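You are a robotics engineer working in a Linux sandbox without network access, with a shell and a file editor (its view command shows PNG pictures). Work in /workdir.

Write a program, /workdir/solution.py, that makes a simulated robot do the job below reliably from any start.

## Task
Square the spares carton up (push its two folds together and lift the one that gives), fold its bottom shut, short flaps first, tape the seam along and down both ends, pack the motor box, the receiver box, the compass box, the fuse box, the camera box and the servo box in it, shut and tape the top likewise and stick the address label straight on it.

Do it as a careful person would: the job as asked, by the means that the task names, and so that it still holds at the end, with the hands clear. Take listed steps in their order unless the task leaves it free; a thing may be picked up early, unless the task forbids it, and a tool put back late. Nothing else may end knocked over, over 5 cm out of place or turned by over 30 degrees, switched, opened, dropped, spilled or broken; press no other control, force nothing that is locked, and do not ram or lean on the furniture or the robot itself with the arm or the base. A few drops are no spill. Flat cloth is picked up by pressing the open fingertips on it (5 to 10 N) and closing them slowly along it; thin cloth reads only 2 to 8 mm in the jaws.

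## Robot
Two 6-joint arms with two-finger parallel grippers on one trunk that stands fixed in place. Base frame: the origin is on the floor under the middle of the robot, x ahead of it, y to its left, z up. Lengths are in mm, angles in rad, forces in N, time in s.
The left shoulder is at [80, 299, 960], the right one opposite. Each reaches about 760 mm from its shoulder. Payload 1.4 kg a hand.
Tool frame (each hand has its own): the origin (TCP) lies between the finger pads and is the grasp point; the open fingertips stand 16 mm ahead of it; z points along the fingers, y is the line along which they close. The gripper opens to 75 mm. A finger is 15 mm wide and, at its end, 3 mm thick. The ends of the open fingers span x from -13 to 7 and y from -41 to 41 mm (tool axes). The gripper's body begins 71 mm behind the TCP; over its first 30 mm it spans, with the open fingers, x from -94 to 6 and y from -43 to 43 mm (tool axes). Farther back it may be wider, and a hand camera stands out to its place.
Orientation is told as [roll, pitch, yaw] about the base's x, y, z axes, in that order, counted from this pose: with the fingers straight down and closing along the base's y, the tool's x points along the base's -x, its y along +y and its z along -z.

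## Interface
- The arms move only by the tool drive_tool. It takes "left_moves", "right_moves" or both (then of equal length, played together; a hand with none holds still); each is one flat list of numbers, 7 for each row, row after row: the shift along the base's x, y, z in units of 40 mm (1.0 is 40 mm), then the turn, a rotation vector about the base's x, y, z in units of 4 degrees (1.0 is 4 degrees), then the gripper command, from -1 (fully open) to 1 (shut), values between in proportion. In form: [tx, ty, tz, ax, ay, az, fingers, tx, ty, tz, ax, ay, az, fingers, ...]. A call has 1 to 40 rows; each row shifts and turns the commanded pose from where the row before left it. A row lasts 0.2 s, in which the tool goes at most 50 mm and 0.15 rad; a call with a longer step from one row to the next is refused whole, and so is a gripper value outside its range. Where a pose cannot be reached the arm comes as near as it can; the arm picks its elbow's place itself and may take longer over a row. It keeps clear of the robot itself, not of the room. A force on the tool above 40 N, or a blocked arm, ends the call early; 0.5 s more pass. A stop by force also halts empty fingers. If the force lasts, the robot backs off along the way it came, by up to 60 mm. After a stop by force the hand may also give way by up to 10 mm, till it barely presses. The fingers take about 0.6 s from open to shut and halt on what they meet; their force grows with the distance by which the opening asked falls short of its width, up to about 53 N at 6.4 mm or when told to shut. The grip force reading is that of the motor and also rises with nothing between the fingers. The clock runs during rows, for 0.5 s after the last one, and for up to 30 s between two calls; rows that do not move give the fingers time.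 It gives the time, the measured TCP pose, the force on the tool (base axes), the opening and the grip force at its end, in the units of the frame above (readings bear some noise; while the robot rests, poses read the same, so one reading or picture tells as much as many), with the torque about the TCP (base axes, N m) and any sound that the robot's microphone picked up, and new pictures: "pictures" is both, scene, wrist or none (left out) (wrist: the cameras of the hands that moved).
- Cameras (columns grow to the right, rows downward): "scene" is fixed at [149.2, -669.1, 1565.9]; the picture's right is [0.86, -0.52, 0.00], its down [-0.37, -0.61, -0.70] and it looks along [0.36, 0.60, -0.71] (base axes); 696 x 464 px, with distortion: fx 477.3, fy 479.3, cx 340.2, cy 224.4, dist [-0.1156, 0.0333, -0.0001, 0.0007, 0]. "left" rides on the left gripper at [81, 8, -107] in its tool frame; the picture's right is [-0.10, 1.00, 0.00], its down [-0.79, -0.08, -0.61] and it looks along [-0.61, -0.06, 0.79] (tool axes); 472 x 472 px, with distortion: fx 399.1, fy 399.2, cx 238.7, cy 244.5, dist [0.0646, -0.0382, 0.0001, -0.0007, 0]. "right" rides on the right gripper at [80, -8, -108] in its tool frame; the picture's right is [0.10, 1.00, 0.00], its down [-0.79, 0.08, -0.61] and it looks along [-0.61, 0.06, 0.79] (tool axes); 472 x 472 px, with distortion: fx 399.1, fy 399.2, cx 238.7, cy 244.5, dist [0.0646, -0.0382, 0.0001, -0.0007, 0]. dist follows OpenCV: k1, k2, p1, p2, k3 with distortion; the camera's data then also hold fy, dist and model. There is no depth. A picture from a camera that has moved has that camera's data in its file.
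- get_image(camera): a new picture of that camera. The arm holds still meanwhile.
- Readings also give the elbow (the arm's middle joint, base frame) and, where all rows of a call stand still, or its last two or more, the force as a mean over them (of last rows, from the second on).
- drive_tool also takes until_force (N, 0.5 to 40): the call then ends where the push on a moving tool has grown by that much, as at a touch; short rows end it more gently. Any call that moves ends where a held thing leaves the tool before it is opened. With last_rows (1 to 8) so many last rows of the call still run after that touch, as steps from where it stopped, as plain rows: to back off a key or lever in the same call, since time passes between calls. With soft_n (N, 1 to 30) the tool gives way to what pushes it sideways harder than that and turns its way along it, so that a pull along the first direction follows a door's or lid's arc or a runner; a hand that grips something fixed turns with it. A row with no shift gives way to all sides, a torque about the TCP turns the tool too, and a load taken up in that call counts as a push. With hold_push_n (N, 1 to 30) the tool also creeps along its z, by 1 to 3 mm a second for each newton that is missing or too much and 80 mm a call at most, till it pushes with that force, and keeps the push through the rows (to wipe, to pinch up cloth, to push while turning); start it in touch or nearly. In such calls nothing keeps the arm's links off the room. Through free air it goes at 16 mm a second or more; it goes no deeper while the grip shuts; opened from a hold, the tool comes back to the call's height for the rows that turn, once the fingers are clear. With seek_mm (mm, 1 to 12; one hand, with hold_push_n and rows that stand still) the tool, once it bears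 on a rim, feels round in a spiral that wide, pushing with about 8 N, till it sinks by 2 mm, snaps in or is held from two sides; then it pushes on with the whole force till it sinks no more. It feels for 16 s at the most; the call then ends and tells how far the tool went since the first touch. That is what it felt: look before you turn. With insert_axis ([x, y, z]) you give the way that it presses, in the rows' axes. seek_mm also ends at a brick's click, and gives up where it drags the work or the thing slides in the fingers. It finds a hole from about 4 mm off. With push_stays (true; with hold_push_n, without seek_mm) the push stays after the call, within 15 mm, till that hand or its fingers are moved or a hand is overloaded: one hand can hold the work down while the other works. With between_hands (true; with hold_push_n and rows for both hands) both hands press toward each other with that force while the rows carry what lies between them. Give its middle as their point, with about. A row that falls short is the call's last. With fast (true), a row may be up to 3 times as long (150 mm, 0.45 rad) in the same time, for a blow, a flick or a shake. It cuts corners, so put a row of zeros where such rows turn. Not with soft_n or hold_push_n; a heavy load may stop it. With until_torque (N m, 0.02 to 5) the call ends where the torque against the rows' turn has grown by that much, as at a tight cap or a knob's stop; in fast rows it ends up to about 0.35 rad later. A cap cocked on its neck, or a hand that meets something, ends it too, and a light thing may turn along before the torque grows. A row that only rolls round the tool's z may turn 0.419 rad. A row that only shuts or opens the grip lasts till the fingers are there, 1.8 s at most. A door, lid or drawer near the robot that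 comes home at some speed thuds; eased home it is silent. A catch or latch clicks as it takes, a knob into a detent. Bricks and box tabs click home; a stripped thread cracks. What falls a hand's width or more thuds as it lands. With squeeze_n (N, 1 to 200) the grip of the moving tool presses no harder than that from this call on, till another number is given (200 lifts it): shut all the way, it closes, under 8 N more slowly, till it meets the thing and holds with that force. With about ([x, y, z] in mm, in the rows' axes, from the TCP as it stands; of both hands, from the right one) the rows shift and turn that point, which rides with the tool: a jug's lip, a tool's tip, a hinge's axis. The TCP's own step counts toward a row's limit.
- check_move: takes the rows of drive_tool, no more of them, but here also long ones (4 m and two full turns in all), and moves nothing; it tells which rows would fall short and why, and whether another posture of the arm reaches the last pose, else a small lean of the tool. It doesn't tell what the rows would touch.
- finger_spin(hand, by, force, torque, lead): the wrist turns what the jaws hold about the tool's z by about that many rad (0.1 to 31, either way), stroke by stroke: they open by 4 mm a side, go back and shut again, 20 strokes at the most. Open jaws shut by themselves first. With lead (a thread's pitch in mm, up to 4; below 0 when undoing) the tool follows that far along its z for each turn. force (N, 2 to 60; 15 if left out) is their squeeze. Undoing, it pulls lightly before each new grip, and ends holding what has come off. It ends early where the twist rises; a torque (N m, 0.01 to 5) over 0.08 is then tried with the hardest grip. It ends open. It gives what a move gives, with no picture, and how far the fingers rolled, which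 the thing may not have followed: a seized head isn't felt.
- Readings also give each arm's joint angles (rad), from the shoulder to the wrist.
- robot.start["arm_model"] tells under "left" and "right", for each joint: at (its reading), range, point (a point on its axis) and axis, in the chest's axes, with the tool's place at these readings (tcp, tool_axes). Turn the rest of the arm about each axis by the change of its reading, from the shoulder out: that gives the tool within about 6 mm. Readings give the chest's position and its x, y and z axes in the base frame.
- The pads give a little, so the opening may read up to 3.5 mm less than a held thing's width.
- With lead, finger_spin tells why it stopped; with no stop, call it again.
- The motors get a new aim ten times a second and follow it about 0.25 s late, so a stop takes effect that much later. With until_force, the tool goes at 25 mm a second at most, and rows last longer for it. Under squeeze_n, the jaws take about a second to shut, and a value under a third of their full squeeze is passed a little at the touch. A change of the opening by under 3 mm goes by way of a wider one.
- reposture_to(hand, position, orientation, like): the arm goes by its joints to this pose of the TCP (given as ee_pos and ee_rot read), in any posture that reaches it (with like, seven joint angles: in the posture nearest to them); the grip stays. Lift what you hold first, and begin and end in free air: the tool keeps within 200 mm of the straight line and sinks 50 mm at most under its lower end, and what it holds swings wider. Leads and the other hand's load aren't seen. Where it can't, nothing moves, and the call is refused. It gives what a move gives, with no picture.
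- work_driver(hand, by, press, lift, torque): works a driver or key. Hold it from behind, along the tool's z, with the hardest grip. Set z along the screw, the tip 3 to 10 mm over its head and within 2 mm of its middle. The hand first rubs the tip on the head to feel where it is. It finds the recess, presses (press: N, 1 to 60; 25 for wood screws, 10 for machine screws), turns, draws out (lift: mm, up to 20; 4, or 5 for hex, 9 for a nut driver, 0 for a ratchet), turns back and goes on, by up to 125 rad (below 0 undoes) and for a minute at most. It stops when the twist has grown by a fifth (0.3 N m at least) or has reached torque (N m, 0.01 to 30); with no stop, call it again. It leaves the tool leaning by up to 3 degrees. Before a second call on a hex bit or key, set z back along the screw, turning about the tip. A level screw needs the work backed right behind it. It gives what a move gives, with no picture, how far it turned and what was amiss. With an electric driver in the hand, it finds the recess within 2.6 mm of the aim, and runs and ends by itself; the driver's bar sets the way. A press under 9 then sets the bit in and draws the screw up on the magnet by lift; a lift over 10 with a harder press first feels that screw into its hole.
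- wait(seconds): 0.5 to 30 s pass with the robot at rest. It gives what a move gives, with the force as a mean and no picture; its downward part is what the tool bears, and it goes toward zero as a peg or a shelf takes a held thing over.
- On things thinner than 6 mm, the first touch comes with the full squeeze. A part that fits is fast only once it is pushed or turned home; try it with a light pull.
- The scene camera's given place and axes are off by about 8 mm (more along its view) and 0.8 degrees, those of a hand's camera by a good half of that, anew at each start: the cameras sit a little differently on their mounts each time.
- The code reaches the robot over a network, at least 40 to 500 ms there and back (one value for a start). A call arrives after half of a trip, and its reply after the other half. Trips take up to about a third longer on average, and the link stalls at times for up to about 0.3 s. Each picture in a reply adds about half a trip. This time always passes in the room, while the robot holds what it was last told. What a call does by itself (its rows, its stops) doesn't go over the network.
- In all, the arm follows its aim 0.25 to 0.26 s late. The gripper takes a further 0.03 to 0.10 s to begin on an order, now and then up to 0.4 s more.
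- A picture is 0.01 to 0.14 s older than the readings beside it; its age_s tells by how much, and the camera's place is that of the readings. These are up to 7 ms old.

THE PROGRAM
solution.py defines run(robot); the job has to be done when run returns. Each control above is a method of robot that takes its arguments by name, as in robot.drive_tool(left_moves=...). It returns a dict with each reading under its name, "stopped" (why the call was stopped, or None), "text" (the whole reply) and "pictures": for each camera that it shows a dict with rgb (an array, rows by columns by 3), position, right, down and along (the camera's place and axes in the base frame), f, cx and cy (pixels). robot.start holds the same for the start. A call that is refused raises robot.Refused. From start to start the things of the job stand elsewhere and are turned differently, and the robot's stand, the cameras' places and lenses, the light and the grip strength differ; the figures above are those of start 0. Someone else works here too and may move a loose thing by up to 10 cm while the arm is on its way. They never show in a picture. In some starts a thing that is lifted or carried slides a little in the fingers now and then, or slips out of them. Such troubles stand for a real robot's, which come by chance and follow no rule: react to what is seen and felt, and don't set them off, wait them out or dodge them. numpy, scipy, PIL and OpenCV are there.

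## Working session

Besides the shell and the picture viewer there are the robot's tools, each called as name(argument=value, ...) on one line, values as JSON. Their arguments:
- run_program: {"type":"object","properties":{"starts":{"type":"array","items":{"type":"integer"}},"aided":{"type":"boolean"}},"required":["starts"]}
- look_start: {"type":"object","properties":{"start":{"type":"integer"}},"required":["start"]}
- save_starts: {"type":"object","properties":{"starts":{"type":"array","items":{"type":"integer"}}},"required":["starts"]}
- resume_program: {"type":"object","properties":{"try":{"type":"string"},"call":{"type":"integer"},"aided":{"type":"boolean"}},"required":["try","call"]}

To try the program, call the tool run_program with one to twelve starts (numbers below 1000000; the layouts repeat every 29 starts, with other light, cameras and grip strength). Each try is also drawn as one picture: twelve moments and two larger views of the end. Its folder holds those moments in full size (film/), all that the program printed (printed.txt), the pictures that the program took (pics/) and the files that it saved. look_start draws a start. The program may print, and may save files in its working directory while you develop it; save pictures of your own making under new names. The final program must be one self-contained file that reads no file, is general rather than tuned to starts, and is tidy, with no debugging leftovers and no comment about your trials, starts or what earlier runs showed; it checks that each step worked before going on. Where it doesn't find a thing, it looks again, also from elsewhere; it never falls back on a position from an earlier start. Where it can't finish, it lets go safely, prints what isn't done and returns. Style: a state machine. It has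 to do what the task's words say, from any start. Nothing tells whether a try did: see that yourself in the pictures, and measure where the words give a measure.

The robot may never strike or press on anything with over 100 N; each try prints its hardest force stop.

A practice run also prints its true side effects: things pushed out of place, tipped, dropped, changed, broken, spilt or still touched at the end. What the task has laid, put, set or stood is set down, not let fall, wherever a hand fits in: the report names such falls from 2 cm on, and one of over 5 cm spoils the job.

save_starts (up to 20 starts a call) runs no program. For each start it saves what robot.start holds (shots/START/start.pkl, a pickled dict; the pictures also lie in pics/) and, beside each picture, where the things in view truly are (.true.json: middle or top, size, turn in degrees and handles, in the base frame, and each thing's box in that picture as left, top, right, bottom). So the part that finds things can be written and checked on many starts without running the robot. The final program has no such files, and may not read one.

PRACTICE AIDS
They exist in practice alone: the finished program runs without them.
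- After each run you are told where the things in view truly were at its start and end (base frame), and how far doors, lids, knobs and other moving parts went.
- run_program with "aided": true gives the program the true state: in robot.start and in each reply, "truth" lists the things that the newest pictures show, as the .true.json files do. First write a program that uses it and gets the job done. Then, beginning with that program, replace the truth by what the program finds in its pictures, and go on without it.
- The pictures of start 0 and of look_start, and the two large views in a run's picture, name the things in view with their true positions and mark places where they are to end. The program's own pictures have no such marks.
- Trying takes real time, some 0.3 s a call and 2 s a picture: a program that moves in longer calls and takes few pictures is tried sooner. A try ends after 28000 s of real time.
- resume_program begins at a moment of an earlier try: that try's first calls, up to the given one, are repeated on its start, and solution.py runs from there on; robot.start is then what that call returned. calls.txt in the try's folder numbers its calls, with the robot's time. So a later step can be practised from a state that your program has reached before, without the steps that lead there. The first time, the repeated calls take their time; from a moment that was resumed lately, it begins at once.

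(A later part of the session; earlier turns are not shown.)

```bash
cd /workdir && sed -n 400,760p src/e_job.py
```

```text
        """The best way for a hand to take one of the given upright flaps through the poses, and its worth."""
        options, blocks = [], self.obstacles('carton')
        for k, along, sense, dip in product(flaps, (-0.6, 0, 0.6), (1, -1), (30, 45, 60)):
            way = [Aim.at(b.middle + b.axes @ (b.half * (along, 0.4, 0)), pointing(bearing(sense * b.axes[:, 0]), dip), 30)
                   for b in (pose.blocks[k] for pose in poses)]
            room = min(self.arms[side].room(aim.backed(back), pose.blocks + blocks).item() for aim, pose in zip(way, poses) for back in (0, 60))
            options.append((min(room, 8) + dip / 30 + SIDE[side] * way[0].spot[1] / 20, way))
        return max(options, key=lambda option: option[0])

    def draw_by_flaps(self, poses):
        """Slides a carton that stands askew through the poses, with a long flap in one hand and a short one in the other."""
        pairs = [[self.flap_hold(side, poses, (k, k + 2)) for side, k in zip(SIDE, firsts)] for firsts in [(8, 9), (9, 8)]]
        ways = {side: way for side, (_, way) in zip(SIDE, max(pairs, key=lambda pair: pair[0][0] + pair[1][0]))}
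        self.rest('right')
        self.travel(**{side: way[0].backed(60).shifted(10 * Z) for side, way in ways.items()})
        self.expect(poses[-1], poses[1], poses[0])
        self.move(speed=60, **{side: way[0] for side, way in ways.items()})
        self.move(rest=2, **{side: way[0].opened(0) for side, way in ways.items()})
        self.move(speed=40, rest=3, **{side: [aim.opened(0) for aim in way] for side, way in ways.items()})
        self.move(rest=2, **{side: way[-1] for side, way in ways.items()})
        self.move(**{side: way[-1].backed(60).shifted(10 * Z) for side, way in ways.items()})

    # ------------------------------------------------------------ folding

    def spread_flaps(self):
        """Bends the short flaps outward, so that the hand has room in the carton."""
        carton = self.shift(PACK_PLACE, SEAM, 24)
        axes = {'left': pointing(carton.seam - 180, 68), 'right': pointing(carton.seam - 90, 55)}

        def on_flap(side, angle, press=0.01):
            return flap_aim(carton, side, -angle, axes[side], -press, 62)

        self.travel(**{side: on_flap(side, -22).shifted(50 * Z) for side in SIDE})
        self.expect(carton.folded(short=-55), carton.folded(short=-25), carton)
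        self.spread = True
        self.move(speed=70, **{side: [on_flap(side, -22), on_flap(side, -5)] + [
            on_flap(side, angle, np.interp(angle, (0, 40, 75, 100), (3, 7, 5.5, 4))) for angle in range(10, 116, 15)] for side in SIDE})
        self.move(**{side: [on_flap(side, angle) for angle in (115, 90, 65, 40, 15)] + [on_flap(side, 0).shifted(45 * Z)] for side in SIDE})
        return 'pack'

    def fold_short_flaps(self):
        """Folds both short flaps right down into the carton, so that they spring back no farther than level."""
        carton = self.shift(WORK_PLACE if self.end == 'bottom' else PACK_PLACE, SEAM, 27)
        _, seam, far = carton.lid()
        leans = {'left': [(42, 22, -10), (45, 22, -10), (57, 0, 3), (36, -1, 3), (12, -2, 4), (0, 0, 0)],
                 'right': [(40, 40, 26), (36, 38, 26), (48, 13, 20), (40, 7, 12), (11, 1, 4), (0, 8, 0)]}
        starts = {side: carton.flaps[FLAPS.index((side, 1))] for side in SIDE}

        def on_flap(side, angle, pressing=1.0):
            out = SIDE[side] * seam
            lean, aside, spin = table_of(angle, (-40, 0, 90, 128, 165, 178), leans[side])
            press = np.interp(angle - starts[side], (0, 25, 50, 75, 100, 130), (0, 1.5, 3, 3.5, 3.5, 3.4) if self.spread else (0, 6.5, 7.5, 5.8, 4, 3.4))
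            axes = frame(swing(swing(-Z, -out, lean), far, aside), out) @ about(2, rad(spin))
            return self.arms[side].eased(flap_aim(replace(carton, shear=90.0), side, angle, axes, pressing * press), 20, 0.02)

        self.travel(**{side: arm.eased(on_flap(side, starts[side]).shifted(30 * SIDE[side] * seam)) for side, arm in self.arms.items()})
        self.home_in(*SIDE)
        self.expect(replace(carton.folded(short=92), shear=90.0), carton.folded(short=45), carton)
        self.move(speed=60, **{side: [on_flap(side, angle) for angle in np.linspace(starts[side], 128, 14)] for side in SIDE})
        short = 0
        for side, arm in self.arms.items():
            self.move(speed=50, rest=2, **{side: [on_flap(side, angle) for angle in (140, 152, 165, 176)]})
            short = max(short, (arm.aim.spot - arm.reached()) @ seam * SIDE[side])
            self.move(speed=80, **{side: [on_flap(side, angle) for angle in (165, 152, 140, 128)]})
        self.move(**{side: [on_flap(side, angle, 0) for angle in np.linspace(128, 25, 8)] for side in SIDE})
        self.spread = True
        if short > 16:
            raise Trouble('a short flap does not go down')
        return 'fold_long_flaps'

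    def on_long_flap(self, side, angle, radius=62.0, along=18.0):
        """A hand's fingertips on its long flap, pressing as hard as the crease resists at that angle."""
        carton = self.things['carton']
        course, dip, roll = table_of(angle, (0, 90), {'left': [(-50, 26, -50), (0, 52, -23)], 'right': [(111, 27, -68), (112, 41, -78)]}[side])
        press = np.interp(angle, (0, 15, 30, 50, 70, 90), (0, 7.3, 10.4, 8.8, 8.3, 9.5))
        axes, aside = pointing(carton.seam - 180 + course, dip, roll), along * SIDE[side] * heading(carton.seam)
        return flap_aim(carton, LONG_FLAPS[side], angle, axes, press, radius, aside)

    def long_flap_angle(self, side):
        return self.things['carton'].flaps[FLAPS.index((LONG_FLAPS[side], 1))]

    def break_crease(self):
        """Folds the stiffer long flap down by itself, while the other hand backs the opposite wall."""
        carton, (folding, backing) = self.things['carton'], sorted(SIDE, key=self.long_flap_angle)
        start, wall = self.on_long_flap(folding, -14), self.on_long_flap(backing, 0, -16, -18)
        fold = [aim.pushing(aim.force - 0.25 * norm(aim.force[:2]) * Z) for aim in (self.on_long_flap(folding, angle) for angle in range(0, 91, 10))]
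        ways = {folding: [*fold, *(aim.shifted(0 * Z) for aim in fold[:2:-1])],
                backing: [*(wall.pushing(aim.force * (-0.9, -0.9, 0)) for aim in fold), *(wall.backed(back) for back in range(0, 21, 3))]}
        self.travel(**{folding: self.arms[folding].eased(start, 20), backing: self.arms[backing].eased(wall.backed(18), 30)})
        self.home_in(*SIDE)
        self.expect(*(carton.folded(long=angles) for angles in (50, 15, (50, 15), (15, 50))))
        self.move(speed=40, **{side: [self.arms[side].eased(aim, 30) for aim in way] for side, way in ways.items()})
        return 'fold_long_flaps'

    def fold_long_flaps(self):
        """Folds both long flaps down; then the left hand holds them with a finger on each."""
        carton = self.shift(WORK_PLACE - 6 * heading(SEAM), SEAM + 8, 13)
        top, seam, far = carton.lid()
        least, most = sorted(map(self.long_flap_angle, SIDE))
        if least < 25 and (most > least + 15 or self.failures['fold_long_flaps', self.end]):
            return 'break_crease'

        def on_flap(side, angle):
            aim = self.on_long_flap(side, angle)
            against_twist = 0.48 * max(aim.force @ far, 0) * seam
            return self.arms[side].eased(aim.pushing(aim.force + against_twist), 20)

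        ways = {side: [on_flap(side, angle) for angle in np.linspace(self.long_flap_angle(side), 90, 10)] for side in SIDE}
        self.travel(**{side: on_flap(side, self.long_flap_angle(side) - 14).shifted(0 * Z) for side in SIDE})
        self.home_in(*SIDE)
        self.expect(*(carton.folded(long=angles) for angles in (90, 50, 15, (50, 15), (15, 50))))
        self.move(speed=50, rest=1, **ways)
        for press in (11.5, 13.5, None):
            low, high = sorted(arm.reached()[2] - top[2] for arm in self.arms.values())
            if low > -14 and high < 5:
                break
            if low < -14 or press is None:
                self.move(**{side: [aim.shifted(0 * Z) for aim in way[::-2]] for side, way in ways.items()})
                raise Trouble('a long flap does not go down')
            self.move(speed=50, rest=1, **{side: way[-1].pushing(-press * Z) for side, way in ways.items()})
        pressing, beyond = self.left.aim, np.clip((self.left.reached() - top) @ far, 12, 40)
        openings = np.linspace(0, beyond + 26, 6)[[1, 2, 3, 4, 5, 5]]
        self.play([{'left': Aim.touching(pressing.spot, Z, pressing.axes, 7.5, opening)} for opening in openings])
        self.move(left=Aim.touching(top + 19 * seam + (beyond / 2 - 13) * far + 2 * Z, Z, pointing(carton.seam - 180, 52), 17, openings[-1]))
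        self.move(right=[self.right.aim.shifted(0 * Z), self.right.aim.shifted(40 * Z - 50 * far)])
        if (abs((self.left.reached() - self.left.aim.spot) @ np.c_[far, Z]) > (16, 11)).any():
            raise Trouble('the long flaps do not lie flat')
        return 'fetch_gun'

    # ------------------------------------------------------------ taping

    def fetch_gun(self):
        carton, views = self.things['carton'], [self.view('left')]
        for attempt in range(3):
            views = [self.gaze('right', carton.place, 320, afresh=attempt > 0), *views]
            if self.locate([*views, self.view('scene')], [carton]):
                break
        else:
            raise Trouble('the carton does not look shut')
        self.expect(self.things['carton'], self.things['carton'].folded(long=50))
        self.pick('right', 'gun', [(TAPING_GRIP, 0)])
        if norm(turn_of(self.held['right'].grip.axes @ TAPING_GRIP.axes.T)) > rad(10):
            self.put('right', self.gun_park)
            return 'fetch_gun'
        return 'tape_seam'

    def tape_seam(self):
        """Rolls the tape up the right end, along the seam and down the left end, and cuts it by tilting the gun."""
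        top, seam, far = self.things['carton'].lid()
        hold = self.held['right']

        def roller(along, height, pitch=108, push=0.0, press=0.0):
            ahead = swing(-seam, -Z, pitch)
            gun = Thing('gun', top + along * seam + height * Z, np.column_stack([ahead, np.cross(ahead, far), -far]))
            return hold.grip.on(gun, 0, push * seam - press * Z)

        def on_top(along, press=6.0):
            return roller(along, 14, np.interp(along, (-100, -45, 30, 100), (110, 115, 88, 60)), press=press)

        def over_edge(along):
            return [roller(-129, 30), roller(along + 7, 32), roller(along, 22), on_top(along, 0), on_top(along)]

        def follow(*way, speed=50):
            """The left hand, which holds the carton down, also takes up most of the roller's push."""
            holding = self.left.aim
            self.move(speed=speed, right=list(way), left=[holding.pushing(holding.force * Z - aim.force * (0.6, 0.6, 0)) for aim in way])

        def sticks(way):
            """Tape is heard to rip off the roll only while it sticks without a gap."""
            self.heard = []
            follow(*way)
            if 'snap' in self.heard:
                raise Trouble('the tape has torn')
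            return 'rip' in self.heard

        def roll(*way, back_to):
            if not sticks(list(way)) and not sticks([*back_to, way[-1]]):
                raise Trouble('the tape does not stick')
            if norm(self.right.reached() - way[-1].spot) > 25:
                raise Trouble('the roller is off its way')

        self.travel(right=roller(-152, 25))
        for height in (-41, -37, -44):
            self.regard_hold('right', 'left')
            self.move(speed=60, rest=1, right=[roller(-152, -20), roller(-138, height)])
            self.home_in('right')
            if sticks([roller(-126, height), roller(-126, height, push=5)]):
                break
            follow(roller(-145, height))
            self.move(speed=80, rest=2, right=roller(-152, 25))
        else:
            raise Trouble('the tape does not stick')
        roll(roller(-126, -7, push=5), back_to=[roller(-126, -38, push=7)])
        roll(roller(-128, -7), *over_edge(-101), back_to=over_edge(-105))
        roll(on_top(-72), back_to=[on_top(-100, 8)])
        roll(on_top(-44), back_to=[on_top(-90, 8)])
        corner = Aim.touching(top + 58 * seam + 59 * far + 2 * Z, Z, pointing(-85, 20, -17), 17)
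        self.move(left=[self.left.aim.shifted(0 * Z), self.left.aim.shifted(25 * Z + 15 * seam), corner.shifted(25 * Z), corner.shifted(0 * Z), corner])
        for along in (5, 54, 103):
            roll(on_top(along), back_to=[on_top(along - 49, 8), on_top(along - 90, 8)])
        follow(on_top(103, 0), roller(137, 17, 52), roller(138, -8, 38))
        short, high = np.clip((self.right.reached() - self.right.aim.spot) @ np.c_[-seam, Z] - 3, 0, 12)
        follow(roller(138 + (short + high) / 2, -10 - high, 38), roller(126, -10 - high, 37, -5))
        roll(roller(126, -43 - high / 2, 37, -5), back_to=[roller(126, -11 - high / 2, 37, -6)])
        for pitch in (52, 62, 72, 82):
            if 'snap' not in self.heard:
                follow(roller(126, -43 - high / 2, pitch, -4))
        with suppress(Trouble):
            follow(self.right.aim.shifted(0 * Z), self.right.aim.shifted(14 * seam), roller(138, 45, 70), speed=120)
        if self.heard[-1] != 'snap':
            raise Trouble('the tape is not cut')
        self.move(left=[corner.shifted(0 * Z), corner.shifted(35 * Z + 40 * far)])
        return 'stow_gun'

    def retrieve_gun(self):
        self.bring_gun(self.gun_park)
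        return 'fold_long_flaps'

    def stow_gun(self):
        self.bring_gun(self.gun_park)
        return 'lay_carton' if self.end == 'bottom' else 'turn_for_label'

    # ------------------------------------------------------------ packing

    def pack(self):
        """Puts the next box in its place: four side by side and two on top, all clear of the short flaps' swing."""
        name = next((name for name in SLOTS if name not in self.packed), None)
        if not name:
            self.expect(self.things['carton'])
            return 'fold_short_flaps'
        arm, grip = self.left, packing_grip(name)
        self.shift(PACK_PLACE, SEAM, 33)
        self.travel(right=WATCH)
        if self.best_grip('left', self.things[name], [(grip, 0)])[0] < 4:
            self.restage(name)
            return 'pack'
        self.pick('left', name, [(grip, 0)])
        for _ in range(3):
            goal = slot(self.things['carton'], name)
            aim = grip.on(goal.varied(vec(0, 0, 0, -SLOTS[name][5], 0, 0)))
            aside = 14 * goal.axes[:, 0] * (SLOTS[name][0] > 0)
            way = [arm.eased(aim.shifted(aside + height * Z)) for height in np.linspace(TABLE + 190 - goal.place[2], 42, 4)]
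            self.travel(left=way[0])
            if self.carton_stays():
                break
        else:
            raise Trouble('the carton does not stay in its place')
        aim = aim.shifted(goal.middle - self.regard_hold('left').thing(name, aim).middle)
        if norm(aim.spot - goal.place) > 13:
            raise Trouble(f'the {name} box sits badly in the jaws')
        self.move(rest=1, left=way[1:])
        self.home_in('left')
        self.move(speed=40, left=[aim.shifted(aside + 33 * Z), aim.shifted(aside + 10 * Z), aim.shifted(8 * Z)])
        if arm.reached()[2] > aim.spot[2] + 20:
            raise Trouble(f'the {name} box does not go down')
        self.move(speed=40, left=aim.shifted(-2 * Z))
        self.things[name] = goal
        self.release('left', grip.width + 8)
        self.move(rest=1, left=[step.opened(grip.width + 8) for step in (aim.shifted(26 * Z), *way[-2::-1])])
        if not any(self.sight.showing(goal, self.view(camera)) > 0.1 for camera in ('left', 'scene')):
            stray = self.locate([self.gaze('left', goal.middle, 380), self.view('scene')], goal.lies(), (300,), 0.8)
            if stray and norm(stray.middle - self.things['carton'].middle) > 100:
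                raise Trouble(f'the {name} box lies outside the carton')
        self.packed.append(self.things.pop(name).name)
        return 'pack'

    # ------------------------------------------------------------ labelling

    def label_pinch(self, skew):
        """The fingers above and below the label's overhanging end, askew to its length and dipped as little as the trunk allows; and that dip."""
        feeder = self.things['feeder']
        for dip in range(10, 56, 2):
            pinch = Aim.at(feeder.at(-47, -skew / 6, 0), pointing(bearing(feeder.axes[:, 0]) + skew, dip, 90), 28, point=vec(-3, 0, 8))
            if min(self.right.room(pinch.backed(back), self.gun_home.blocks) for back in (0, 24)) > 6:
                break
        return pinch, dip

    def turn_for_label(self):
        """Turns the carton to suit the way in which the right hand can best take the label."""
        self.label_skew = min(range(-30, 11, 5), key=lambda skew: max(self.label_pinch(skew)[1], 16) + abs(skew) / 4)
        self.shift(LABEL_PLACE, 92 - self.label_skew)
        return 'return_gun'

    def return_gun(self):
        self.bring_gun(self.gun_home)
        return 'peel_label'

    def peel_label(self):
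        feeder, arm = self.find('right', 'feeder'), self.right
        pinch, _ = self.label_pinch(self.label_skew)
        self.travel(right=arm.eased(pinch.backed(40)))
        self.move(speed=50, right=pinch.backed(24))
        self.home_in('right')
        self.move(speed=40, right=pinch)
        with suppress(Trouble):
            self.play([{'right': pinch.opened(opening)} for opening in (20, 12, 8, 4, 0)])
        self.fingers('right', 0)
        self.move(speed=40, right=[arm.eased(arm.aim.shifted(rise * Z - back * feeder.axes[:, 0]), margin=0.05)
                                   for back, rise in [(12, 3), (30, 14), (35, 45), (35, 110)]])
        return 'stick_label'

    def regard_label(self, guess):
        """Measures how the label hangs in the right hand."""
        findings = []
        for enough in (0.7, 0.55, 0.4):
            views = [self.gaze('left', guess.place, 220, (50, 80), afresh=bool(findings)), self.view('scene')]
            findings += self.sight.fit(views, [(guess, vec(8, 8, 8, 6, 12, 8))], [self.things['carton']], (28, 18, 12, 8, 5, 3))
            if max(findings).support > enough:
                return max(findings).thing
        raise Trouble('the label is not in the fingers')

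    def stick_label(self):
        """Holds the label just over its place, pins it with the left hand, lets it go and rubs it down."""
        carton, arm, skew = self.things['carton'], self.right, self.label_skew
        top, seam, far = carton.lid()
        goal = Thing('label', top + 2 * Z - 30 * far - 16 * seam, np.column_stack([seam, -far, Z]))
        flat = Aim.at(goal.at(-47, -skew / 6, 0), pointing(carton.seam + skew, 0, 90), point=vec(-3, 0, 8))
        grip = Grip.of(goal, flat, 0)
        aim = Aim.at(flat.spot + 9 * Z, pointing(carton.seam + skew, 12, 90), point=flat.point)
        arm.load = grip.load('label')
        self.travel(right=aim.shifted(60 * Z))
        self.home_in('right')
        label = self.regard_label(grip.thing('label', arm.now()))
        spin = turn(Z * rad(wrap(bearing(goal.axes[:, 1]) - bearing(label.axes[:, 1]))))
        reach = spin @ (label.place - arm.reached())
        aim = Aim.at(goal.place + 9 * Z - norm(reach) * heading(bearing(reach)), spin @ aim.axes, point=aim.point)
        self.move(speed=35, right=[aim.shifted(45 * Z), aim])
        arm.load = Load()

        def rub(along, across, press=4.0):
            return Aim.touching(goal.at(along, across, 0), Z, pointing(-65, 55, -20), press)

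        self.travel(left=rub(15, 0).shifted(35 * Z))
        self.move(speed=50, rest=1, left=[rub(15, 0, 0), rub(15, 0)])
        self.fingers('right', 10)
        self.move(speed=35, right=[arm.aim.backed(15), arm.eased(arm.aim.backed(50))])
        self.rest('right')
        self.move(speed=60, left=[rub(*spot) for spot in [(48, 0), (48, 29), (15, 15), (0, 29), (-48, 29), (-15, 10), (-48, 0), (-15, -10),
                                                          (-48, -29), (0, -29), (15, -15), (48, -29), (48, -29, 0)]])
        self.move(left=self.left.aim.shifted(40 * Z))
        self.things['label'] = goal
        return 'check_label'

    def check_label(self):
        """Makes sure that the label lies straight on the carton, and takes the hands clear."""
        self.expect(self.things['carton'])
        carton, label = self.find_carton(), self.find('left', 'label')
        self.rest(*SIDE)
        if abs(wrap(bearing(label.axes[:, 0]) - carton.seam, 180)) > 8:
            print('Not done: the label does not lie straight on the carton.')


def run(robot):
    Job(robot).run()
```

```bash
cd /workdir && cat src/c_sight.py
```

```text
from b_things import *  # build: skip


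# ---------------------------------------------------------------- seeing

MOUNTS = {'left': (vec(79.8, 8.1, -107.9), turn([-0.4971, -0.5479, 1.6013])),
          'right': (vec(79.8, -8.1, -107.9), turn([-0.5337, -0.4848, 1.4151]))}
SAG = np.r_[np.zeros(8), -1.6, 0, rad(-0.78)]
CHAIN_DOUBT = np.r_[rad([0.6, 0.4, 0.4, 2.7, 2, 2.5]), 8, 3, 1, rad([0.25, 0.35])]
MOUNT_DOUBT = vec(3, 3, 5.5, 0.006, 0.006, 0.006)
DOUBTS = {'scene': vec(10, 10, 15, 0.016, 0.016, 0.016), **dict.fromkeys(SIDE, np.r_[MOUNT_DOUBT, CHAIN_DOUBT])}
PLAY = {'scene': vec(1, 1, 2, 0.001, 0.001, 0.001), **dict.fromkeys(SIDE, vec(1, 1, 1, 0.004, 0.004, 0.004))}
HUES = {'red': (2, 15, 0.55), 'orange': (22, 13, 0.65), 'tape': (39, 24, 0.6), 'card': (34, 20, 0.33), 'yellow': (49, 15, 0.65),
        'green': (132, 46, 0.36), 'blue': (215, 24, 0.52), 'purple': (278, 38, 0.42)}
SEEN_TIP = vec(3.5, 2.8, 16.8)


def true_chain(side, errors):
    return Chain(side, SAG + errors[..., 6:])


def sample(image, pixels):
    return map_coordinates(image, [pixels[..., 1], pixels[..., 0]], order=1, mode='nearest')


class View:
    """One picture, freed of distortion and colour cast, with the camera's pose as the robot reads it."""

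    def __init__(self, camera, picture, arms, casts):
        self.camera = camera
        self.focal, self.centre = vec(picture['f'], picture.get('fy', picture['f'])), vec(picture['cx'], picture['cy'])
        lens = np.array([[self.focal[0], 0, self.centre[0]], [0, self.focal[1], self.centre[1]], [0, 0, 1]])
        self.size = picture['rgb'].shape[1::-1]
        maps = cv2.initUndistortRectifyMap(lens, vec(*picture.get('dist', [0] * 5)), None, lens, self.size, cv2.CV_32FC1)
        rgb = cv2.remap(np.float32(picture['rgb']), *maps, cv2.INTER_LINEAR, borderMode=cv2.BORDER_REPLICATE)
        rgb = cv2.GaussianBlur(rgb, (0, 0), 0.7) + 1
        grey = rgb[(rgb.min(-1) > 0.82 * rgb.max(-1)) & (abs(rgb.max(-1) - 160) < 85)]
        grey = grey if len(grey) > 3000 else np.full((1, 3), 150.0)
        casts.append(np.median(grey / grey.mean(1, keepdims=True), 0))
        self.rgb = np.float32(rgb / np.median(casts[:12], 0) / np.median(grey))
        self.hue, self.saturation, self.value = cv2.split(cv2.cvtColor(self.rgb, cv2.COLOR_RGB2HSV))
        self.given = vec(*picture['position']), turn(turn_of(np.column_stack([picture[k] for k in ('right', 'down', 'along')])))
        self.arms = {side: (arm.joints, arm.width) for side, arm in arms.items()}
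        self.play = PLAY[camera]
        if camera in SIDE:
            self.play = self.play * (1 + norm(arms[camera].aim.force) / 4 + arms[camera].load.weight / 2)
            axes = self.given[1] @ MOUNTS[camera][1].T
            self.joints = Chain(camera).posture(self.given[0] - axes @ MOUNTS[camera][0], axes)[0]
        self.place, self.axes = self.given
        self.open = np.ones(self.value.shape, np.float32)
        self.tints = {}

    def eye(self, errors):
        """The camera's true pose, given the errors of its mount and, for a hand's camera, of the joints."""
        place, axes = self.given
        if self.camera in SIDE:
            place, axes = true_chain(self.camera, errors).tool(self.joints)
            place, axes = place + axes @ MOUNTS[self.camera][0], axes @ MOUNTS[self.camera][1]
        return place + axes @ errors[:3], axes @ turn(errors[3:6])

    def settle(self, errors):
        """Takes the camera's true pose and marks where the robot's own arms are in the way."""
        self.place, self.axes = self.eye(errors[self.camera])
        self.open[:] = 0
        self.open[7:-7, 7:-7] = 1
        for side, (joints, width) in self.arms.items():
            if side == self.camera:
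                place, axes = true_chain(side, errors[side]).tool(self.joints)
                finger = np.array([(x, width / 2 + y, z) for z, xs, ys in [(18, (-12, 6), (-2, 5)), (-42, (-50, 8), (-2, 27)),
                                                                           (-71, (-94, 8), (-3, 28))] for x in xs for y in ys])
                for solid in (finger, finger * vec(1, -1, 1), block((-42, 0, -80), (104, 130, 26)).corners()):
                    cv2.fillConvexPoly(self.open, cv2.convexHull(np.int32(self.pixels(place + solid @ axes.T))), 0)
                continue
            middles, radii = true_chain(side, errors[side]).balls(joints, width)
            for pixel, depth, radius in zip(self.pixels(middles[0]), self.depths(middles[0]), radii):
                if depth > radius:
                    cv2.circle(self.open, np.int32(pixel), int((radius + 14) * self.focal[0] / depth), 0, -1)

    def depths(self, points):
        return (points - self.place) @ self.axes[:, 2]

    def pixels(self, points):
        local = (points - self.place) @ self.axes
        return local[..., :2] / np.maximum(local[..., 2:], 10) * self.focal + self.centre

    def tint(self, name):
        """How much each pixel has a colour, from 0 to 1."""
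        if name not in self.tints:
            if name in HUES:
                hue, width, full = HUES[name]
                share = np.clip(1.25 * self.saturation / full - 0.25, 0, 1) * np.clip((width - abs(wrap(self.hue - hue))) / 6, 0, 1)
            elif name in SHEET_PROBES:
                share = np.clip(0.5 + (0.82 - self.rgb[..., 2] / self.rgb[..., 0]) * (4 if name == 'ink' else -4), 0, 1)
            else:
                share = (0.85 - self.value) / 0.4 if name == 'dark' else (self.value - 0.6) / 0.9
                share = np.clip(share, 0, 1) * np.clip(((0.45 if name == 'dark' else 0.3) - self.saturation) / 0.2, 0, 1)
            self.tints[name] = np.uint8(255 * share)
        return self.tints[name] / np.float32(255)

    def evidence(self, name):
        """1 where a colour shows, a little under 0 where it does not and 0 where nothing can be seen."""
        return cv2.GaussianBlur(np.clip(2.4 * self.tint(name) - 0.8, -0.2, 1) * self.open, (0, 0), 1.5)

    def outline(self, blocks):
        """Points that should show on the outlines of the blocks: two corners and a share for each, its normal and its block."""
        corners = [b.corners() for b in blocks]
        firsts, stacked = np.cumsum([0] + [len(c) for c in corners]), np.concatenate(corners)
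        pixels, ahead = self.pixels(stacked), self.depths(stacked) > 10
        covered, rows = {}, [np.zeros((0, 4))]
        for index, b in enumerate(blocks):
            own = slice(firsts[index], firsts[index + 1])
            if b.tint and ahead[own].any():
                hull = firsts[index] + cv2.convexHull(np.float32(pixels[own]), returnPoints=False)[:, 0]
                cover = covered.setdefault(b.tint, np.zeros_like(self.open))
                cv2.fillConvexPoly(cover, np.int32(pixels[hull] * 8), 1, shift=3)
                following = np.roll(hull, -1)
                lengths = norm(pixels[following] - pixels[hull], axis=1) * (ahead[hull] & ahead[following])
                marks = np.r_[0, np.cumsum(np.minimum(lengths, 400))]
                edge, share = np.divmod(np.interp(np.arange(2, marks[-1], 7), marks, range(len(marks))), 1)
                edge = edge.astype(int)
                keep = (np.minimum(share, 1 - share) * lengths[edge] > 2) | bool(b.radii)
                rows.append(np.c_[hull[edge], following[edge], share, np.full(len(edge), index)][keep])
        rows = np.concatenate(rows)
        a, b, owner = rows[:, [0, 1, 3]].astype(int).T
        points = stacked[a] + rows[:, 2:3] * (stacked[b] - stacked[a])
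        normals = (pixels[b] - pixels[a])[:, ::-1] * (1, -1)
        normals /= norm(normals, axis=1, keepdims=True) + 1e-9
        spots = self.pixels(points)
        shows = (sample(self.open, spots + 3 * normals) > 0.9) & (sample(self.open, spots - 3 * normals) > 0.9)
        for index, other in enumerate(blocks):
            own, others = shows & (owner == index), shows & (owner != index)
            shows[others] = ~other.hides(self.place, points[others])
            for step in (2.5, 6) if own.any() else ():
                shows[own] &= sample(covered[other.tint], spots[own] + step * normals[own]) < 0.3
        return a[shows], b[shows], rows[shows, 2:3], points[shows], normals[shows], owner[shows]

    def edges(self, tint, spots, normals, reach):
        """How far along its normal from each spot the colour ends (nan where it does not)."""
        steps = np.arange(-reach - 3, reach + 4)
        line = spots[:, None] + steps[:, None] * normals[:, None]
        share = sample(self.tint(tint), line)
        drop = (share[:, :-6] + share[:, 1:-5] + share[:, 2:-4] - share[:, 4:-2] - share[:, 5:-1] - share[:, 6:]) / 3
        drop *= sample(self.open, line[:, 6:])
        best = (drop * (1 - 0.4 * abs(steps[3:-3]) / reach)).argmax(1)
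        fine = steps[best + 3, None] + np.arange(-2, 2.1, 0.5)
        colours = np.stack([sample(self.rgb[..., k], spots[:, None] + fine[..., None] * normals[:, None]) for k in range(3)], -1)
        slope = (np.diff(colours, axis=1) ** 2).sum(-1) + 1e-9
        return np.where(drop[np.arange(len(best)), best] > 0.3, (slope * (fine[:, 1:] - 0.25)).sum(1) / slope.sum(1), np.nan)


@dataclass
class Finding:
    """A thing as the pictures show it, the number of outline points that should show and the share of them that does."""
    thing: Thing
    count: int
    support: float
    doubt: np.ndarray

    def __lt__(self, other):
        return self.support < other.support


class Sight:
    """Fits the things' shapes to pictures, and with them the errors of the cameras' mounts and of the joints."""

    def __init__(self):
        self.errors = {camera: np.zeros(len(doubt)) for camera, doubt in DOUBTS.items()}
        self.tips = {}
        self.random = np.random.default_rng(0)

    def find_tips(self, side, views):
        """The open fingertips are the highest points of what stays dark in all pictures of a hand."""
        light = np.uint8(230 * np.mean([np.minimum(view.value + view.saturation, 1.1) for view in views], 0))
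        tips = []
        for left in (85, 295):
            _, dark = cv2.threshold(light[155:275, left:left + 100], 0, 1, cv2.THRESH_BINARY_INV | cv2.THRESH_OTSU)
            _, labels, sizes, _ = cv2.connectedComponentsWithStats(cv2.morphologyEx(dark, cv2.MORPH_OPEN, None))
            rows, columns = np.nonzero(labels == 1 + sizes[1:, cv2.CC_STAT_AREA].argmax())
            tips.append((left + columns[rows < rows.min() + 4].mean(), 155 + rows.min()))
        self.tips[side] = (tips - views[0].centre) / views[0].focal
        self.errors[side][:3] = least_squares(lambda shift: self.tip_misses(side, np.r_[shift, 0, 0, 0]), np.zeros(3)).x

    def tip_misses(self, side, errors):
        place, axes = MOUNTS[side]
        local = (((SEEN_TIP + 37.5 * Y) * [(1, -1, 1), (1, 1, 1)] - place) @ axes - errors[:3]) @ turn(errors[3:6])
        return 400 * (local[:, :2] / local[:, 2:] - self.tips[side]).ravel()

    def probes(self, thing):
        """Points within the coloured parts of a thing, by colour."""
        if thing.name == 'sheet':
            return {tint: thing.place + points @ thing.axes.T for tint, points in SHEET_PROBES.items()}
        points = {}
        for b in thing.blocks:
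            if b.tint:
                corners = b.corners()[::7 if b.radii else 1]
                points.setdefault(b.tint, []).extend([*(b.middle + share * (corners - b.middle) for share in (0.92, 0.55))])
        return {tint: self.random.permutation(np.concatenate(found))[:90] for tint, found in points.items()}

    def best_of(self, score, tried, jitter, rounds=7):
        """Improves on the best of the tried guesses by ever smaller random changes."""
        for k in range(rounds):
            best = tried[np.argsort(-score(tried))[:60 // (k + 1)]]
            tried = np.r_[best, best[self.random.integers(len(best), size=500)] + self.random.normal(size=(500, len(jitter))) * jitter * 0.65 ** k]
        return tried[score(tried).argmax()]

    def seek(self, thing, views, span, degrees, shun=()):
        """The thing, slid by up to span (x, y) and turned by up to so many degrees to where its colours show best."""
        probes = {tint: points - thing.middle for tint, points in self.probes(thing).items()}
        maps = {(view, tint): view.evidence(tint) for view in views for tint in probes}
        limits = vec(*span, degrees)

        def showing(tint, points):
            """Each further view of a point counts for less, lest a large thing be drawn to where the views overlap."""
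            return np.arcsinh(sum(cv2.remap(maps[view, tint], np.float32(view.pixels(points)), None, cv2.INTER_LINEAR) for view in views))

        def score(guesses):
            places = thing.middle + guesses * (1, 1, 0)
            total = sum(showing(tint, places[:, None] + p @ about(2, rad(guesses[:, 2])).swapaxes(1, 2)).mean(1) for tint, p in probes.items())
            return total - 99 * sum(b.distance(places) < 25 for b in shun) - 99 * (abs(guesses) > 1.3 * limits).any(1)

        count = int(np.clip(np.prod(span) / 20, 600, 6000))
        best = self.best_of(score, self.random.uniform(-1, 1, (count, 3)) * limits, np.minimum(limits / 3, (20, 20, 25)))
        return thing.slid(thing.middle + best, best[2])

    def showing(self, thing, view):
        """How well a thing's colours show at its place in a picture, up to 1."""
        return np.mean([sample(view.evidence(tint), view.pixels(points)).mean() for tint, points in self.probes(thing).items()])

    def align(self, side, views, things):
        """A first guess at an arm's joint errors: those with which known things fall on their colours in its pictures."""
        maps = [(view, view.evidence(tint), points) for thing in things for tint, points in self.probes(thing).items() for view in views]
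        mount = MOUNTS[side][0] + MOUNTS[side][1] @ self.errors[side][:3]

        def score(guesses):
            total = -0.03 * ((guesses / CHAIN_DOUBT) ** 2).sum(1)
            poses = {view: Chain(side, SAG + guesses).tool(view.joints) for view in views}
            for view, seen, points in maps:
                places, axes = poses[view]
                local = (points - (places + axes @ mount)[:, None]) @ (axes @ MOUNTS[side][1])
                pixels = local[..., :2] / np.maximum(local[..., 2:], 10) * view.focal + view.centre
                total += cv2.remap(seen, np.float32(pixels), None, cv2.INTER_LINEAR).sum(1) / 30
            return total

        self.errors[side][6:] = self.best_of(score, self.random.normal(size=(2000, 11)) * CHAIN_DOUBT, CHAIN_DOUBT / 2)

    def fit(self, views, wanted, others=(), reaches=(12, 8, 5, 3, 3), calibrate=False):
        """Fits outlines to edges. `wanted` pairs each thing with the doubt in each of its ways to vary."""
        sizes = [len(doubt) for _, doubt in wanted] + [6] * len(views) + [len(d) for d in DOUBTS.values()]
        slots = dict(zip([*range(len(wanted)), *views, *DOUBTS], np.split(np.arange(sum(sizes)), np.cumsum(sizes))))
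        state = np.zeros(sum(sizes))
        for camera, doubt in DOUBTS.items():
            state[slots[camera]] = self.errors[camera] / doubt

        def varied(k, step=0.0):
            return wanted[k][0].varied((state[slots[k]] + step) * wanted[k][1])

        def corners(thing):
            return np.concatenate([b.corners() for b in thing.blocks])

        for reach in reaches:
            things = [varied(k) for k in range(len(wanted))]
            blocks = [b for thing in things for b in thing.blocks]
            owners = np.repeat(range(len(things)), [len(thing.blocks) for thing in things])
            slopes = [np.array([(corners(varied(k, step)) - base) / 0.01 if doubt else 0 * base
                                for step, doubt in zip(0.01 * np.eye(sizes[k]), wanted[k][1])])
                      for k, base in enumerate(map(corners, things))]
            firsts = np.cumsum([0] + [slope.shape[1] for slope in slopes])
            rows, misses, whose = [], [], []
            for view in views:
                errors = self.errors[view.camera].copy()
                errors[:6] += state[slots[view]] * view.play
                view.settle({**self.errors, view.camera: errors})
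                outline = view.outline(blocks + [replace(b, tint='') for thing in others for b in thing.blocks])
                a, b, share, points, normals, owner = outline
                spots, miss = view.pixels(points), np.zeros(len(points))
                for index in set(owner):
                    miss[owner == index] = view.edges(blocks[index].tint, spots[owner == index], normals[owner == index], reach)
                pull = np.c_[normals * view.focal, -(normals * (spots - view.centre)).sum(1)] @ view.axes.T / view.depths(points)[:, None]
                row = np.zeros((len(points), len(state)))
                for k, slope in enumerate(slopes):
                    own = owners[owner] == k
                    moved = slope[:, a[own] - firsts[k]] * (1 - share[own]) + slope[:, b[own] - firsts[k]] * share[own]
                    row[np.ix_(own, slots[k])] = (moved * pull[own]).sum(-1).T
                slope = np.zeros((len(points), len(errors)))
                for k, step in enumerate(1e-4 * np.eye(len(errors) if calibrate else 6, len(errors))):
                    place, axes = view.eye(errors + step)
                    slope[:, k] = -(pull * (place - view.place + np.cross(turn_of(axes @ view.axes.T), points - view.place))).sum(1) / 1e-4
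                row[:, slots[view]] = slope[:, :6] * view.play
                row[:, slots[view.camera]] = slope * DOUBTS[view.camera] * calibrate
                rows.append(row), misses.append(miss), whose.append(owners[owner])
            for side in SIDE if calibrate else ():
                miss, row = self.tip_misses(side, self.errors[side]), np.zeros((4, len(state)))
                row[:, slots[side]] = np.array([self.tip_misses(side, self.errors[side] + step) - miss for step in np.diag(DOUBTS[side])]).T
                rows.append(row), misses.append(-miss), whose.append(np.full(4, -1))
            rows, misses, whose = map(np.concatenate, (rows, misses, whose))
            row, miss, edge, step = rows[~np.isnan(misses)], misses[~np.isnan(misses)], whose[~np.isnan(misses)] >= 0, 0 * state
            for scale in np.geomspace(reach, max(reach / 5, 0.8), 5):
                weights = np.where(edge, 1 / (1 + ((miss - row @ step) / scale) ** 2) / max(scale, 2) ** 2, 1)
                normal = row.T @ (row * weights[:, None]) + np.eye(len(state))
                step = np.linalg.solve(normal, row.T @ (weights * miss) - state)
            state += step
            for camera in DOUBTS if calibrate else ():
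                self.errors[camera] = state[slots[camera]] * DOUBTS[camera]
        good, doubts = abs(misses - rows @ step) < 2, np.sqrt(np.diag(np.linalg.inv(normal)))
        return [Finding(varied(k), (whose == k).sum(), good[whose == k].sum() / max((whose == k).sum(), 1), doubts[slots[k]] * doubt)
                for k, (_, doubt) in enumerate(wanted)]


def slit_contrast(carton, views):
    """How dark the slits between the flaps are where they should show on the flat carton."""
    points = np.array([[carton.at(-30 + across, end * along, 6) for across in range(-4, 5)] for end in (1, -1) for along in range(62, 122, 6)])
    contrasts = [0.0]
    for view in views:
        value = sample(view.value, view.pixels(points))
        contrasts.extend((1 - value.min(1) / value.max(1))[sample(view.open, view.pixels(points)).min(1) > 0.9])
    return np.median(contrasts)
```

```bash
cd /workdir && grep -n "^==" runs/075_start174/log.txt | tail -22; cat dev/dj.py
```

```text
120:== stand_carton #284 t=523
128:== stand_carton #295 t=549
130:== spread_flaps #301 t=558
133:== pack #308 t=575
151:== pack #337 t=613
168:== pack #361 t=645
184:== pack #384 t=676
199:== pack #406 t=706
210:== pack #422 t=730
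227:== pack #446 t=763
243:== pack #469 t=792
244:== fold_short_flaps #470 t=793
254:== fold_long_flaps #488 t=830
270:== fetch_gun #519 t=895
277:== tape_seam #531 t=915
297:== stow_gun #554 t=963
300:== turn_for_label #564 t=980
310:== return_gun #585 t=1020
317:== peel_label #607 t=1049
325:== stick_label #619 t=1070
335:== check_label #635 t=1106
338:== end #645 t=1120
"""development wrapper round the job: logging, truth, snapshots, offline fake"""
import os; os.environ.setdefault('OMP_NUM_THREADS','1')
import sys,glob,pickle,time,builtins,traceback,types
sys.path[:0]=['/workdir/src','/workdir/dev']
from e_job import *
from see import truths
np.set_printoptions(precision=2, suppress=True, linewidth=200)
I=lambda v:'['+' '.join(f'{x+0:.0f}' for x in np.round(v)+0)+']'
PARTS=[('upper',4),('fore',9),('wrist',11),('tip',21),('finger',33),('fbase',41),('body',47),('motor',50),('rod',54),('cam',55),('load',999)]
FINE={}
def key(r): return np.r_[r['clock'],r['left_ee_pos'],r['right_ee_pos']]
def show(t): return f"{t.name}{I(t.middle)}"+(f" D{t.seam:.0f} sh{t.shear:.0f} fl{I(t.flaps)}" if t.name=='carton' else f" y{bearing(t.axes[:,0]):.0f}")
class Spy:
    def __init__(s,robot,job): s.r=robot; s.job=job; s.start=robot.start; s.Refused=robot.Refused
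    def __getattr__(s,k):
        def call(**a):
            r=getattr(s.r,k)(**a); s.job.n+=1; s.job.keep(r); return r
        return call
class Dev(Job):
    cheat=True; stop=None
    def __init__(s,robot):
        super().__init__(robot); s.robot=Spy(robot,s); s.n=0; s.truth={}; s.shift_=(np.zeros(3),np.eye(3)); s.clock=0; s.state='survey'; s.keep(robot.start)
        for v in s.surveyed: v.n=0
    def say(s,*a):
        with open('log.txt','a') as f: builtins.print(*a,file=f)
    def dump(s,x):
        with open('log.pkl','ab') as f: pickle.dump(x,f)
    def keep(s,r):
        for t in r.get('truth') or []: s.truth[t['name']]=dict(t,n=s.n)
        s.clock=r.get('clock',s.clock)
        s.dump(dict({k:v for k,v in r.items() if k!='pictures'},n=s.n,joints={h:a.joints for h,a in s.arms.items()},widths={h:a.width for h,a in s.arms.items()},forces={h:a.aim.force for h,a in s.arms.items()},weights={h:a.load.weight for h,a in s.arms.items()},pictures={c:{k:v for k,v in P.items() if k!='rgb'} for c,P in (r.get('pictures') or {}).items()}))
        for c,P in (r.get('pictures') or {}).items(): cv2.imwrite(f'p{s.n:03d}_{c}.png',np.ascontiguousarray(P['rgb'][:,:,::-1]))
    def true(s,name,since):
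        T=[t for t in s.truth.values() if t['n']>=since and {'feeder':'label'}.get(name,name) in t['name']]
        t=truths(T).get(name) if T else None
        if t is None: return
        p,R=s.shift_; t=replace(t,name=name,place=R@t.place+p,axes=R@t.axes)
        if name=='carton' and abs(t.axes[2,1])>.7:
            if t.axes[2,1]<0: t=replace(t,axes=t.axes*[1,-1,-1],shear=180-t.shear,flaps=t.flaps[[6,5,4,7,2,1,0,3]])
            if t.axes[:,0]@heading(100)>0: t=replace(t,axes=t.axes*[-1,1,-1],flaps=t.flaps[[2,3,0,1,6,7,4,5]])
        return t
    def miss(s,a,t):
        if t is None: return '?'
        per=360/len(a.likes()); o=f"d{I(a.middle-t.middle)}{wrap(bearing(a.axes[:,0])-bearing(t.axes[:,0]),per):+.0f}"
        if a.name=='carton': o+=f" true sh{t.shear:.0f} fl{I(t.flaps)}".replace('nan','.')+(f' TILT{np.degrees(np.arccos(abs(t.axes[2]).max())):.0f}' if abs(t.axes[2]).max()<.998 else '')
        return o
    def angles(s):
        o=[]
        for k,t in s.truth.items():
            if t['n']==s.n and 'now' in t:
                if 'wall' in k: o.append(f"th={180-t['now'] if 'back' in k else t['now']:.0f}")
                elif abs(t['now'])>3 and abs(t['now']-90)>3: o.append(''.join(w[0] for w in k.split()[2:4])+f"={t['now']:.0f}")
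        return ' '.join(sorted(set(o)))
    def view(s,c):
        v=super().view(c); v.n=s.n; return v
    def travel(s,**g):
        s.quiet=True
        try: super().travel(**g)
        finally: s.quiet=False
    quiet=False; mute=('park_gun','clear_boxes','centre_carton','stow_gun','return_gun')
    fine={}; pics=()
    def play(s,rows,**o):
        k=FINE.get(s.state)
        if not k or s.quiet or s.n<FINE.get('after',0) or FINE.get('side','left' if 'left' in rows[0] else 'right') not in rows[0]: return super().play(rows,**o)
        for i in range(0,len(rows),k):
            super().play(rows[i:i+k],**o); [s.view(c) for c in FINE.get('pics',())]
    def send(s,**a):
        r=super().send(**a); out=f"#{s.n}"
        for h,arm in s.arms.items():
            if h+'_moves' in a: out+=f" {h[0].upper()}{I(arm.reached())} e{I(arm.reached()-arm.aim.spot)} F{I(arm.force+arm.load.weight*Z)} w{arm.width:.0f}"
        ex=' '.join(l for l in r['text'].split('\n') if not l.startswith(('clock','left_','right_','chest','left joints','right joints','stops so far'))).replace('out of reach, approached as far as the arm can','')[:220]
        if ex.strip() or not (s.quiet or s.state in s.mute): s.say('  '+out,s.angles(),'!! '+ex if ex.strip() else '')
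        return r
    def take_stock(s):
        super().take_stock(); s.surveyed=[]
        P=[(t.middle,s.true(k,0).middle) for k,t in s.things.items() if k!='sheet' and s.true(k,0)]; A,B=np.array(P).transpose(1,0,2); a,b=[(Q-Q.mean(0))[:,:2]@[1,1j] for Q in (A,B)]
        R=about(2,np.angle((a*b.conj()).sum())); s.shift_=((A.mean(0)-R@B.mean(0))*[1,1,0],R)
        s.say(' stock',I(s.shift_[0]),show(s.things['sheet']),*[k[:3]+s.miss(t,s.true(k,0))[:16] for k,t in s.things.items() if k!='sheet'])
    def locate(s,views,guesses,*a,**k):
        s.dump(dict(locate=[v.n for v in views],guesses=guesses,things=dict(s.things),errors=s.sight.errors,true=s.true(guesses[0].name,views[0].n),state=s.state))
        LAST.clear(); f=super().locate(views,guesses,*a,**k); t=s.true(guesses[0].name,views[0].n)
        s.say(f' see{[v.n for v in views]}',show(f)+' '+s.miss(f,t) if f else 'NONE '+(show(t) if t else ''),f'sup{s.best.support:.2f}/{s.best.count}')
        if s.cheat and t and t.name=='carton' and (f is None or norm(f.place-t.place)>8 or abs(wrap(f.seam-t.seam))>4) and abs(t.axes[2]).max()>.99:
            s.say(' !! CHEAT'); g=guesses[0]; f=s.things['carton']=replace(t,axes=g.slid(t.place,t.seam-g.seam).axes,flaps=np.where(np.isnan(t.flaps),g.flaps,t.flaps))
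        return f
    def regard_hold(s,side,*v):
        LAST.clear(); name,g0=s.held[side].lay.name,s.held[side].grip; g=super().regard_hold(side,*v); T=[t for t in s.truth.values() if t['n']>=s.n-len(v)-1 and name in t['name']]; p,R=s.shift_
        s.say(f' hold#{s.n}',name,I(g.place-g0.place),I(np.degrees(turn_of(g.axes@g0.axes.T))),'d'+I(g.thing(name,s.arms[side].now()).middle-R@T[0]['centre']-p) if T else '?',f'sup{s.best.support:.2f}/{s.best.count}'); return g
    def enter(s,state):
        if s.stop and s.stop(s,state): return None
        s.state=state
        if state!='survey' and not s.__dict__.pop('resumed',0):
            r=s.robot.wait(seconds=.5); pickle.dump({k:v for k,v in vars(s).items() if k not in('robot','stop','cheat','mishaps')},open(f'state{s.n}.pkl','wb')); np.save(f'state{s.n}.npy',key(r))
        s.say(f'== {state} #{s.n} t={s.clock:.0f}')
        return super().enter(state)
    limit=2
    def recover(s,state):
        s.say('!! TROUBLE',sys.exc_info()[1]); [s.view(c) for c in DOUBTS]
        if sum(s.failures.values())>=s.limit: return None
        return super().recover(state)
    @property
    def best(s): return max(LAST,key=lambda f:(f.thing is s.things.get(f.thing.name),f.support))
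LAST=[]; _fit=Sight.fit
def fit(s,*a,**k):
    r=_fit(s,*a,**k); LAST.append(r[0])
    if r[0].thing.name=='label' and a[1][0][1][2]: Dev.say(s,f' labelfit sup{r[0].support:.2f}/{r[0].count}',I(r[0].thing.place-a[1][0][0].place))
    return r
_sh=Sight.showing
def showing(s,t,v):
    r=_sh(s,t,v)
    if t.name in BOXES: Dev.say(s,f' showing {t.name} {r:.2f}')
    return r
Sight.showing=showing
Sight.fit=fit
def go(robot,stop=None,cheat=True,cls=Dev,state=None):
    j=cls(robot); j.stop=stop; j.cheat=cheat
    if robot.start['clock']>1:
        f=min(sorted(glob.glob('/workdir/runs/*/state*.npy'))[::-1],key=lambda f:norm(np.load(f)-key(robot.start))); vars(j).update(pickle.load(open(f[:-3]+'pkl','rb'))); j.resumed=1; j.heard=[]; j.say('resumed',f,norm(np.load(f)-key(robot.start)).round(1))
    state=state or j.state
    try:
        j.run(state)
    except Trouble as e: j.say('!! TROUBLE',e); [j.view(c) for c in DOUBTS]
    except Exception: j.say('!! '+traceback.format_exc()); [j.view(c) for c in DOUBTS]
    j.say(f'== end #{j.n} t={j.clock:.0f}')
def borrow(robot,f,state,stop=None,cls=Dev,guess=None):
    """goes on from a moment of an unaided try with the calibration of a dev run on the same start"""
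    import __main__; __main__.Refused=robot.Refused
    j=cls(robot); j.stop=stop; j.cheat=False; truth=j.truth; S=pickle.load(open('/workdir/runs/'+f,'rb')); S.pop('mishaps',0); vars(j).update(S); j.heard=[]
    for arm in j.arms.values(): arm.read(j.robot.wait(seconds=.5)); arm.adopt_reading()
    j.view('scene')
    for k in list(j.things):
        t=j.true(k,j.n) if k not in('sheet','feeder') else None
        if t is not None: j.things[k]=replace(t,flaps=np.nan_to_num(t.flaps)) if k=='carton' else t
    j.expect(guess or j.things['carton']); j.say('borrowed',show(j.true('carton',j.n)))
    try: j.run(state)
    except Exception: j.say('!! '+traceback.format_exc()); [j.view(c) for c in DOUBTS]
    j.say(f'== end #{j.n} t={j.clock:.0f}')
```

resume_program(try="075_start174", call=488, aided=true)

```text
start 174: the program ran to its end; ended at 991 s after 74 calls; force stops 0; side effects: spares carton back top is still touched; spares carton front top is still touched; picture: runs/078_start174/film.png
truly, at the start (base frame, mm): spares carton middle [465.0, 122.0, 742.0], turned -81.0 degrees; motor box middle [559.0, 411.0, 759.0], turned -7.0 degrees; spares carton inside top [421.0, 115.0, 823.0], turned -81.0 degrees; receiver box middle [473.0, 306.0, 752.0], turned -152.0 degrees; compass box middle [708.0, 99.0, 754.0], turned 151.0 degrees; fuse box middle [570.0, 327.0, 753.0], turned 9.0 degrees; camera box middle [689.0, 471.0, 758.0], turned 60.0 degrees; servo box middle [639.0, 235.0, 754.0], turned -5.0 degrees; address label middle [529.0, -457.0, 815.0], turned -121.0 degrees; spares carton back bottom flap middle [401.0, -51.0, 751.0], turned to 0.0 degrees (shut 90.0, open 0.0); spares carton right bottom flap middle [410.0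, -80.0, 745.0], turned to -0.0 degrees (shut 90.0, open 0.0); spares carton front bottom flap middle [375.0, 107.0, 742.0], turned to 0.0 degrees (shut 90.0, open 0.0); spares carton left bottom flap middle [374.0, 137.0, 748.0], turned to 0.0 degrees (shut 90.0, open 0.0); spares carton back wall middle [491.0, -36.0, 751.0], turned to 178.0 degrees (shut 90.0, open 0.0); spares carton left wall middle [460.0, 151.0, 748.0], turned to 2.0 degrees (shut 90.0, open 0.0); spares carton back top flap middle [582.0, -21.0, 751.0], turned to 0.0 degrees (shut 90.0, open 0.0)
truly, at the end (base frame, mm): spares carton middle [496.0, 28.0, 792.0], turned -45.0 degrees; servo box middle [443.0, 5.0, 760.0], turned -45.0 degrees; address label middle [529.0, -457.0, 815.0], turned -121.0 degrees; spares carton left top flap middle [391.0, 20.0, 836.0], turned to 94.1 degrees (shut 90.0, open 0.0); spares carton back top flap middle [412.0, -63.0, 843.0], turned to 90.4 degrees (shut 90.0, open 0.0); spares carton front top flap middle [467.0, -1.0, 843.0], turned to 90.4 degrees (shut 90.0, open 0.0); spares carton left wall middle [361.0, 48.0, 792.0], turned to 87.6 degrees (shut 90.0, open 0.0); spares carton right top flap middle [488.0, -84.0, 837.0], turned to 93.4 degrees (shut 90.0, open 0.0); spares carton back wall middle [383.0, -91.0, 792.0], turned to 92.4 degrees (shut 90.0, open 0.0); red tape gun middle [404.0, -440.0, 769.0], turned 60.0 degrees; label feeder middle [551.0, -471.0, 777.0], turned -121.0 degrees
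truly, parts that move: spares carton back bottom flap turns from 90 (shut) to 0 (open) degrees: 0 at the start, -0.5 to 90.4 on the way, 90 at the end; spares carton right bottom flap turns from 90 (shut) to 0 (open) degrees: -0 at the start, -0 to 172 on the way, 89.7 at the end; spares carton front bottom flap turns from 90 (shut) to 0 (open) degrees: 0 at the start, 0 to 90.4 on the way, 90.1 at the end; spares carton left bottom flap turns from 90 (shut) to 0 (open) degrees: 0 at the start, 0 to 172 on the way, 89.7 at the end; spares carton back wall turns from 90 (shut) to 0 (open) degrees: 178 at the start, 45 to 178 on the way, 92.4 at the end; spares carton left wall turns from 90 (shut) to 0 (open) degrees: 2 at the start, 2 to 135 on the way, 87.6 at the end; spares carton back top flap turns from 90 (shut) to 0 (open) degrees: 0 at the start, -0.1 to 90.4 on the way, 90.4 at the end; spares carton left top flap turns from 90 (shut) to 0 (open) degrees: 0 at the start, -112.3 to 172 on the way, 94.1 at the end
```

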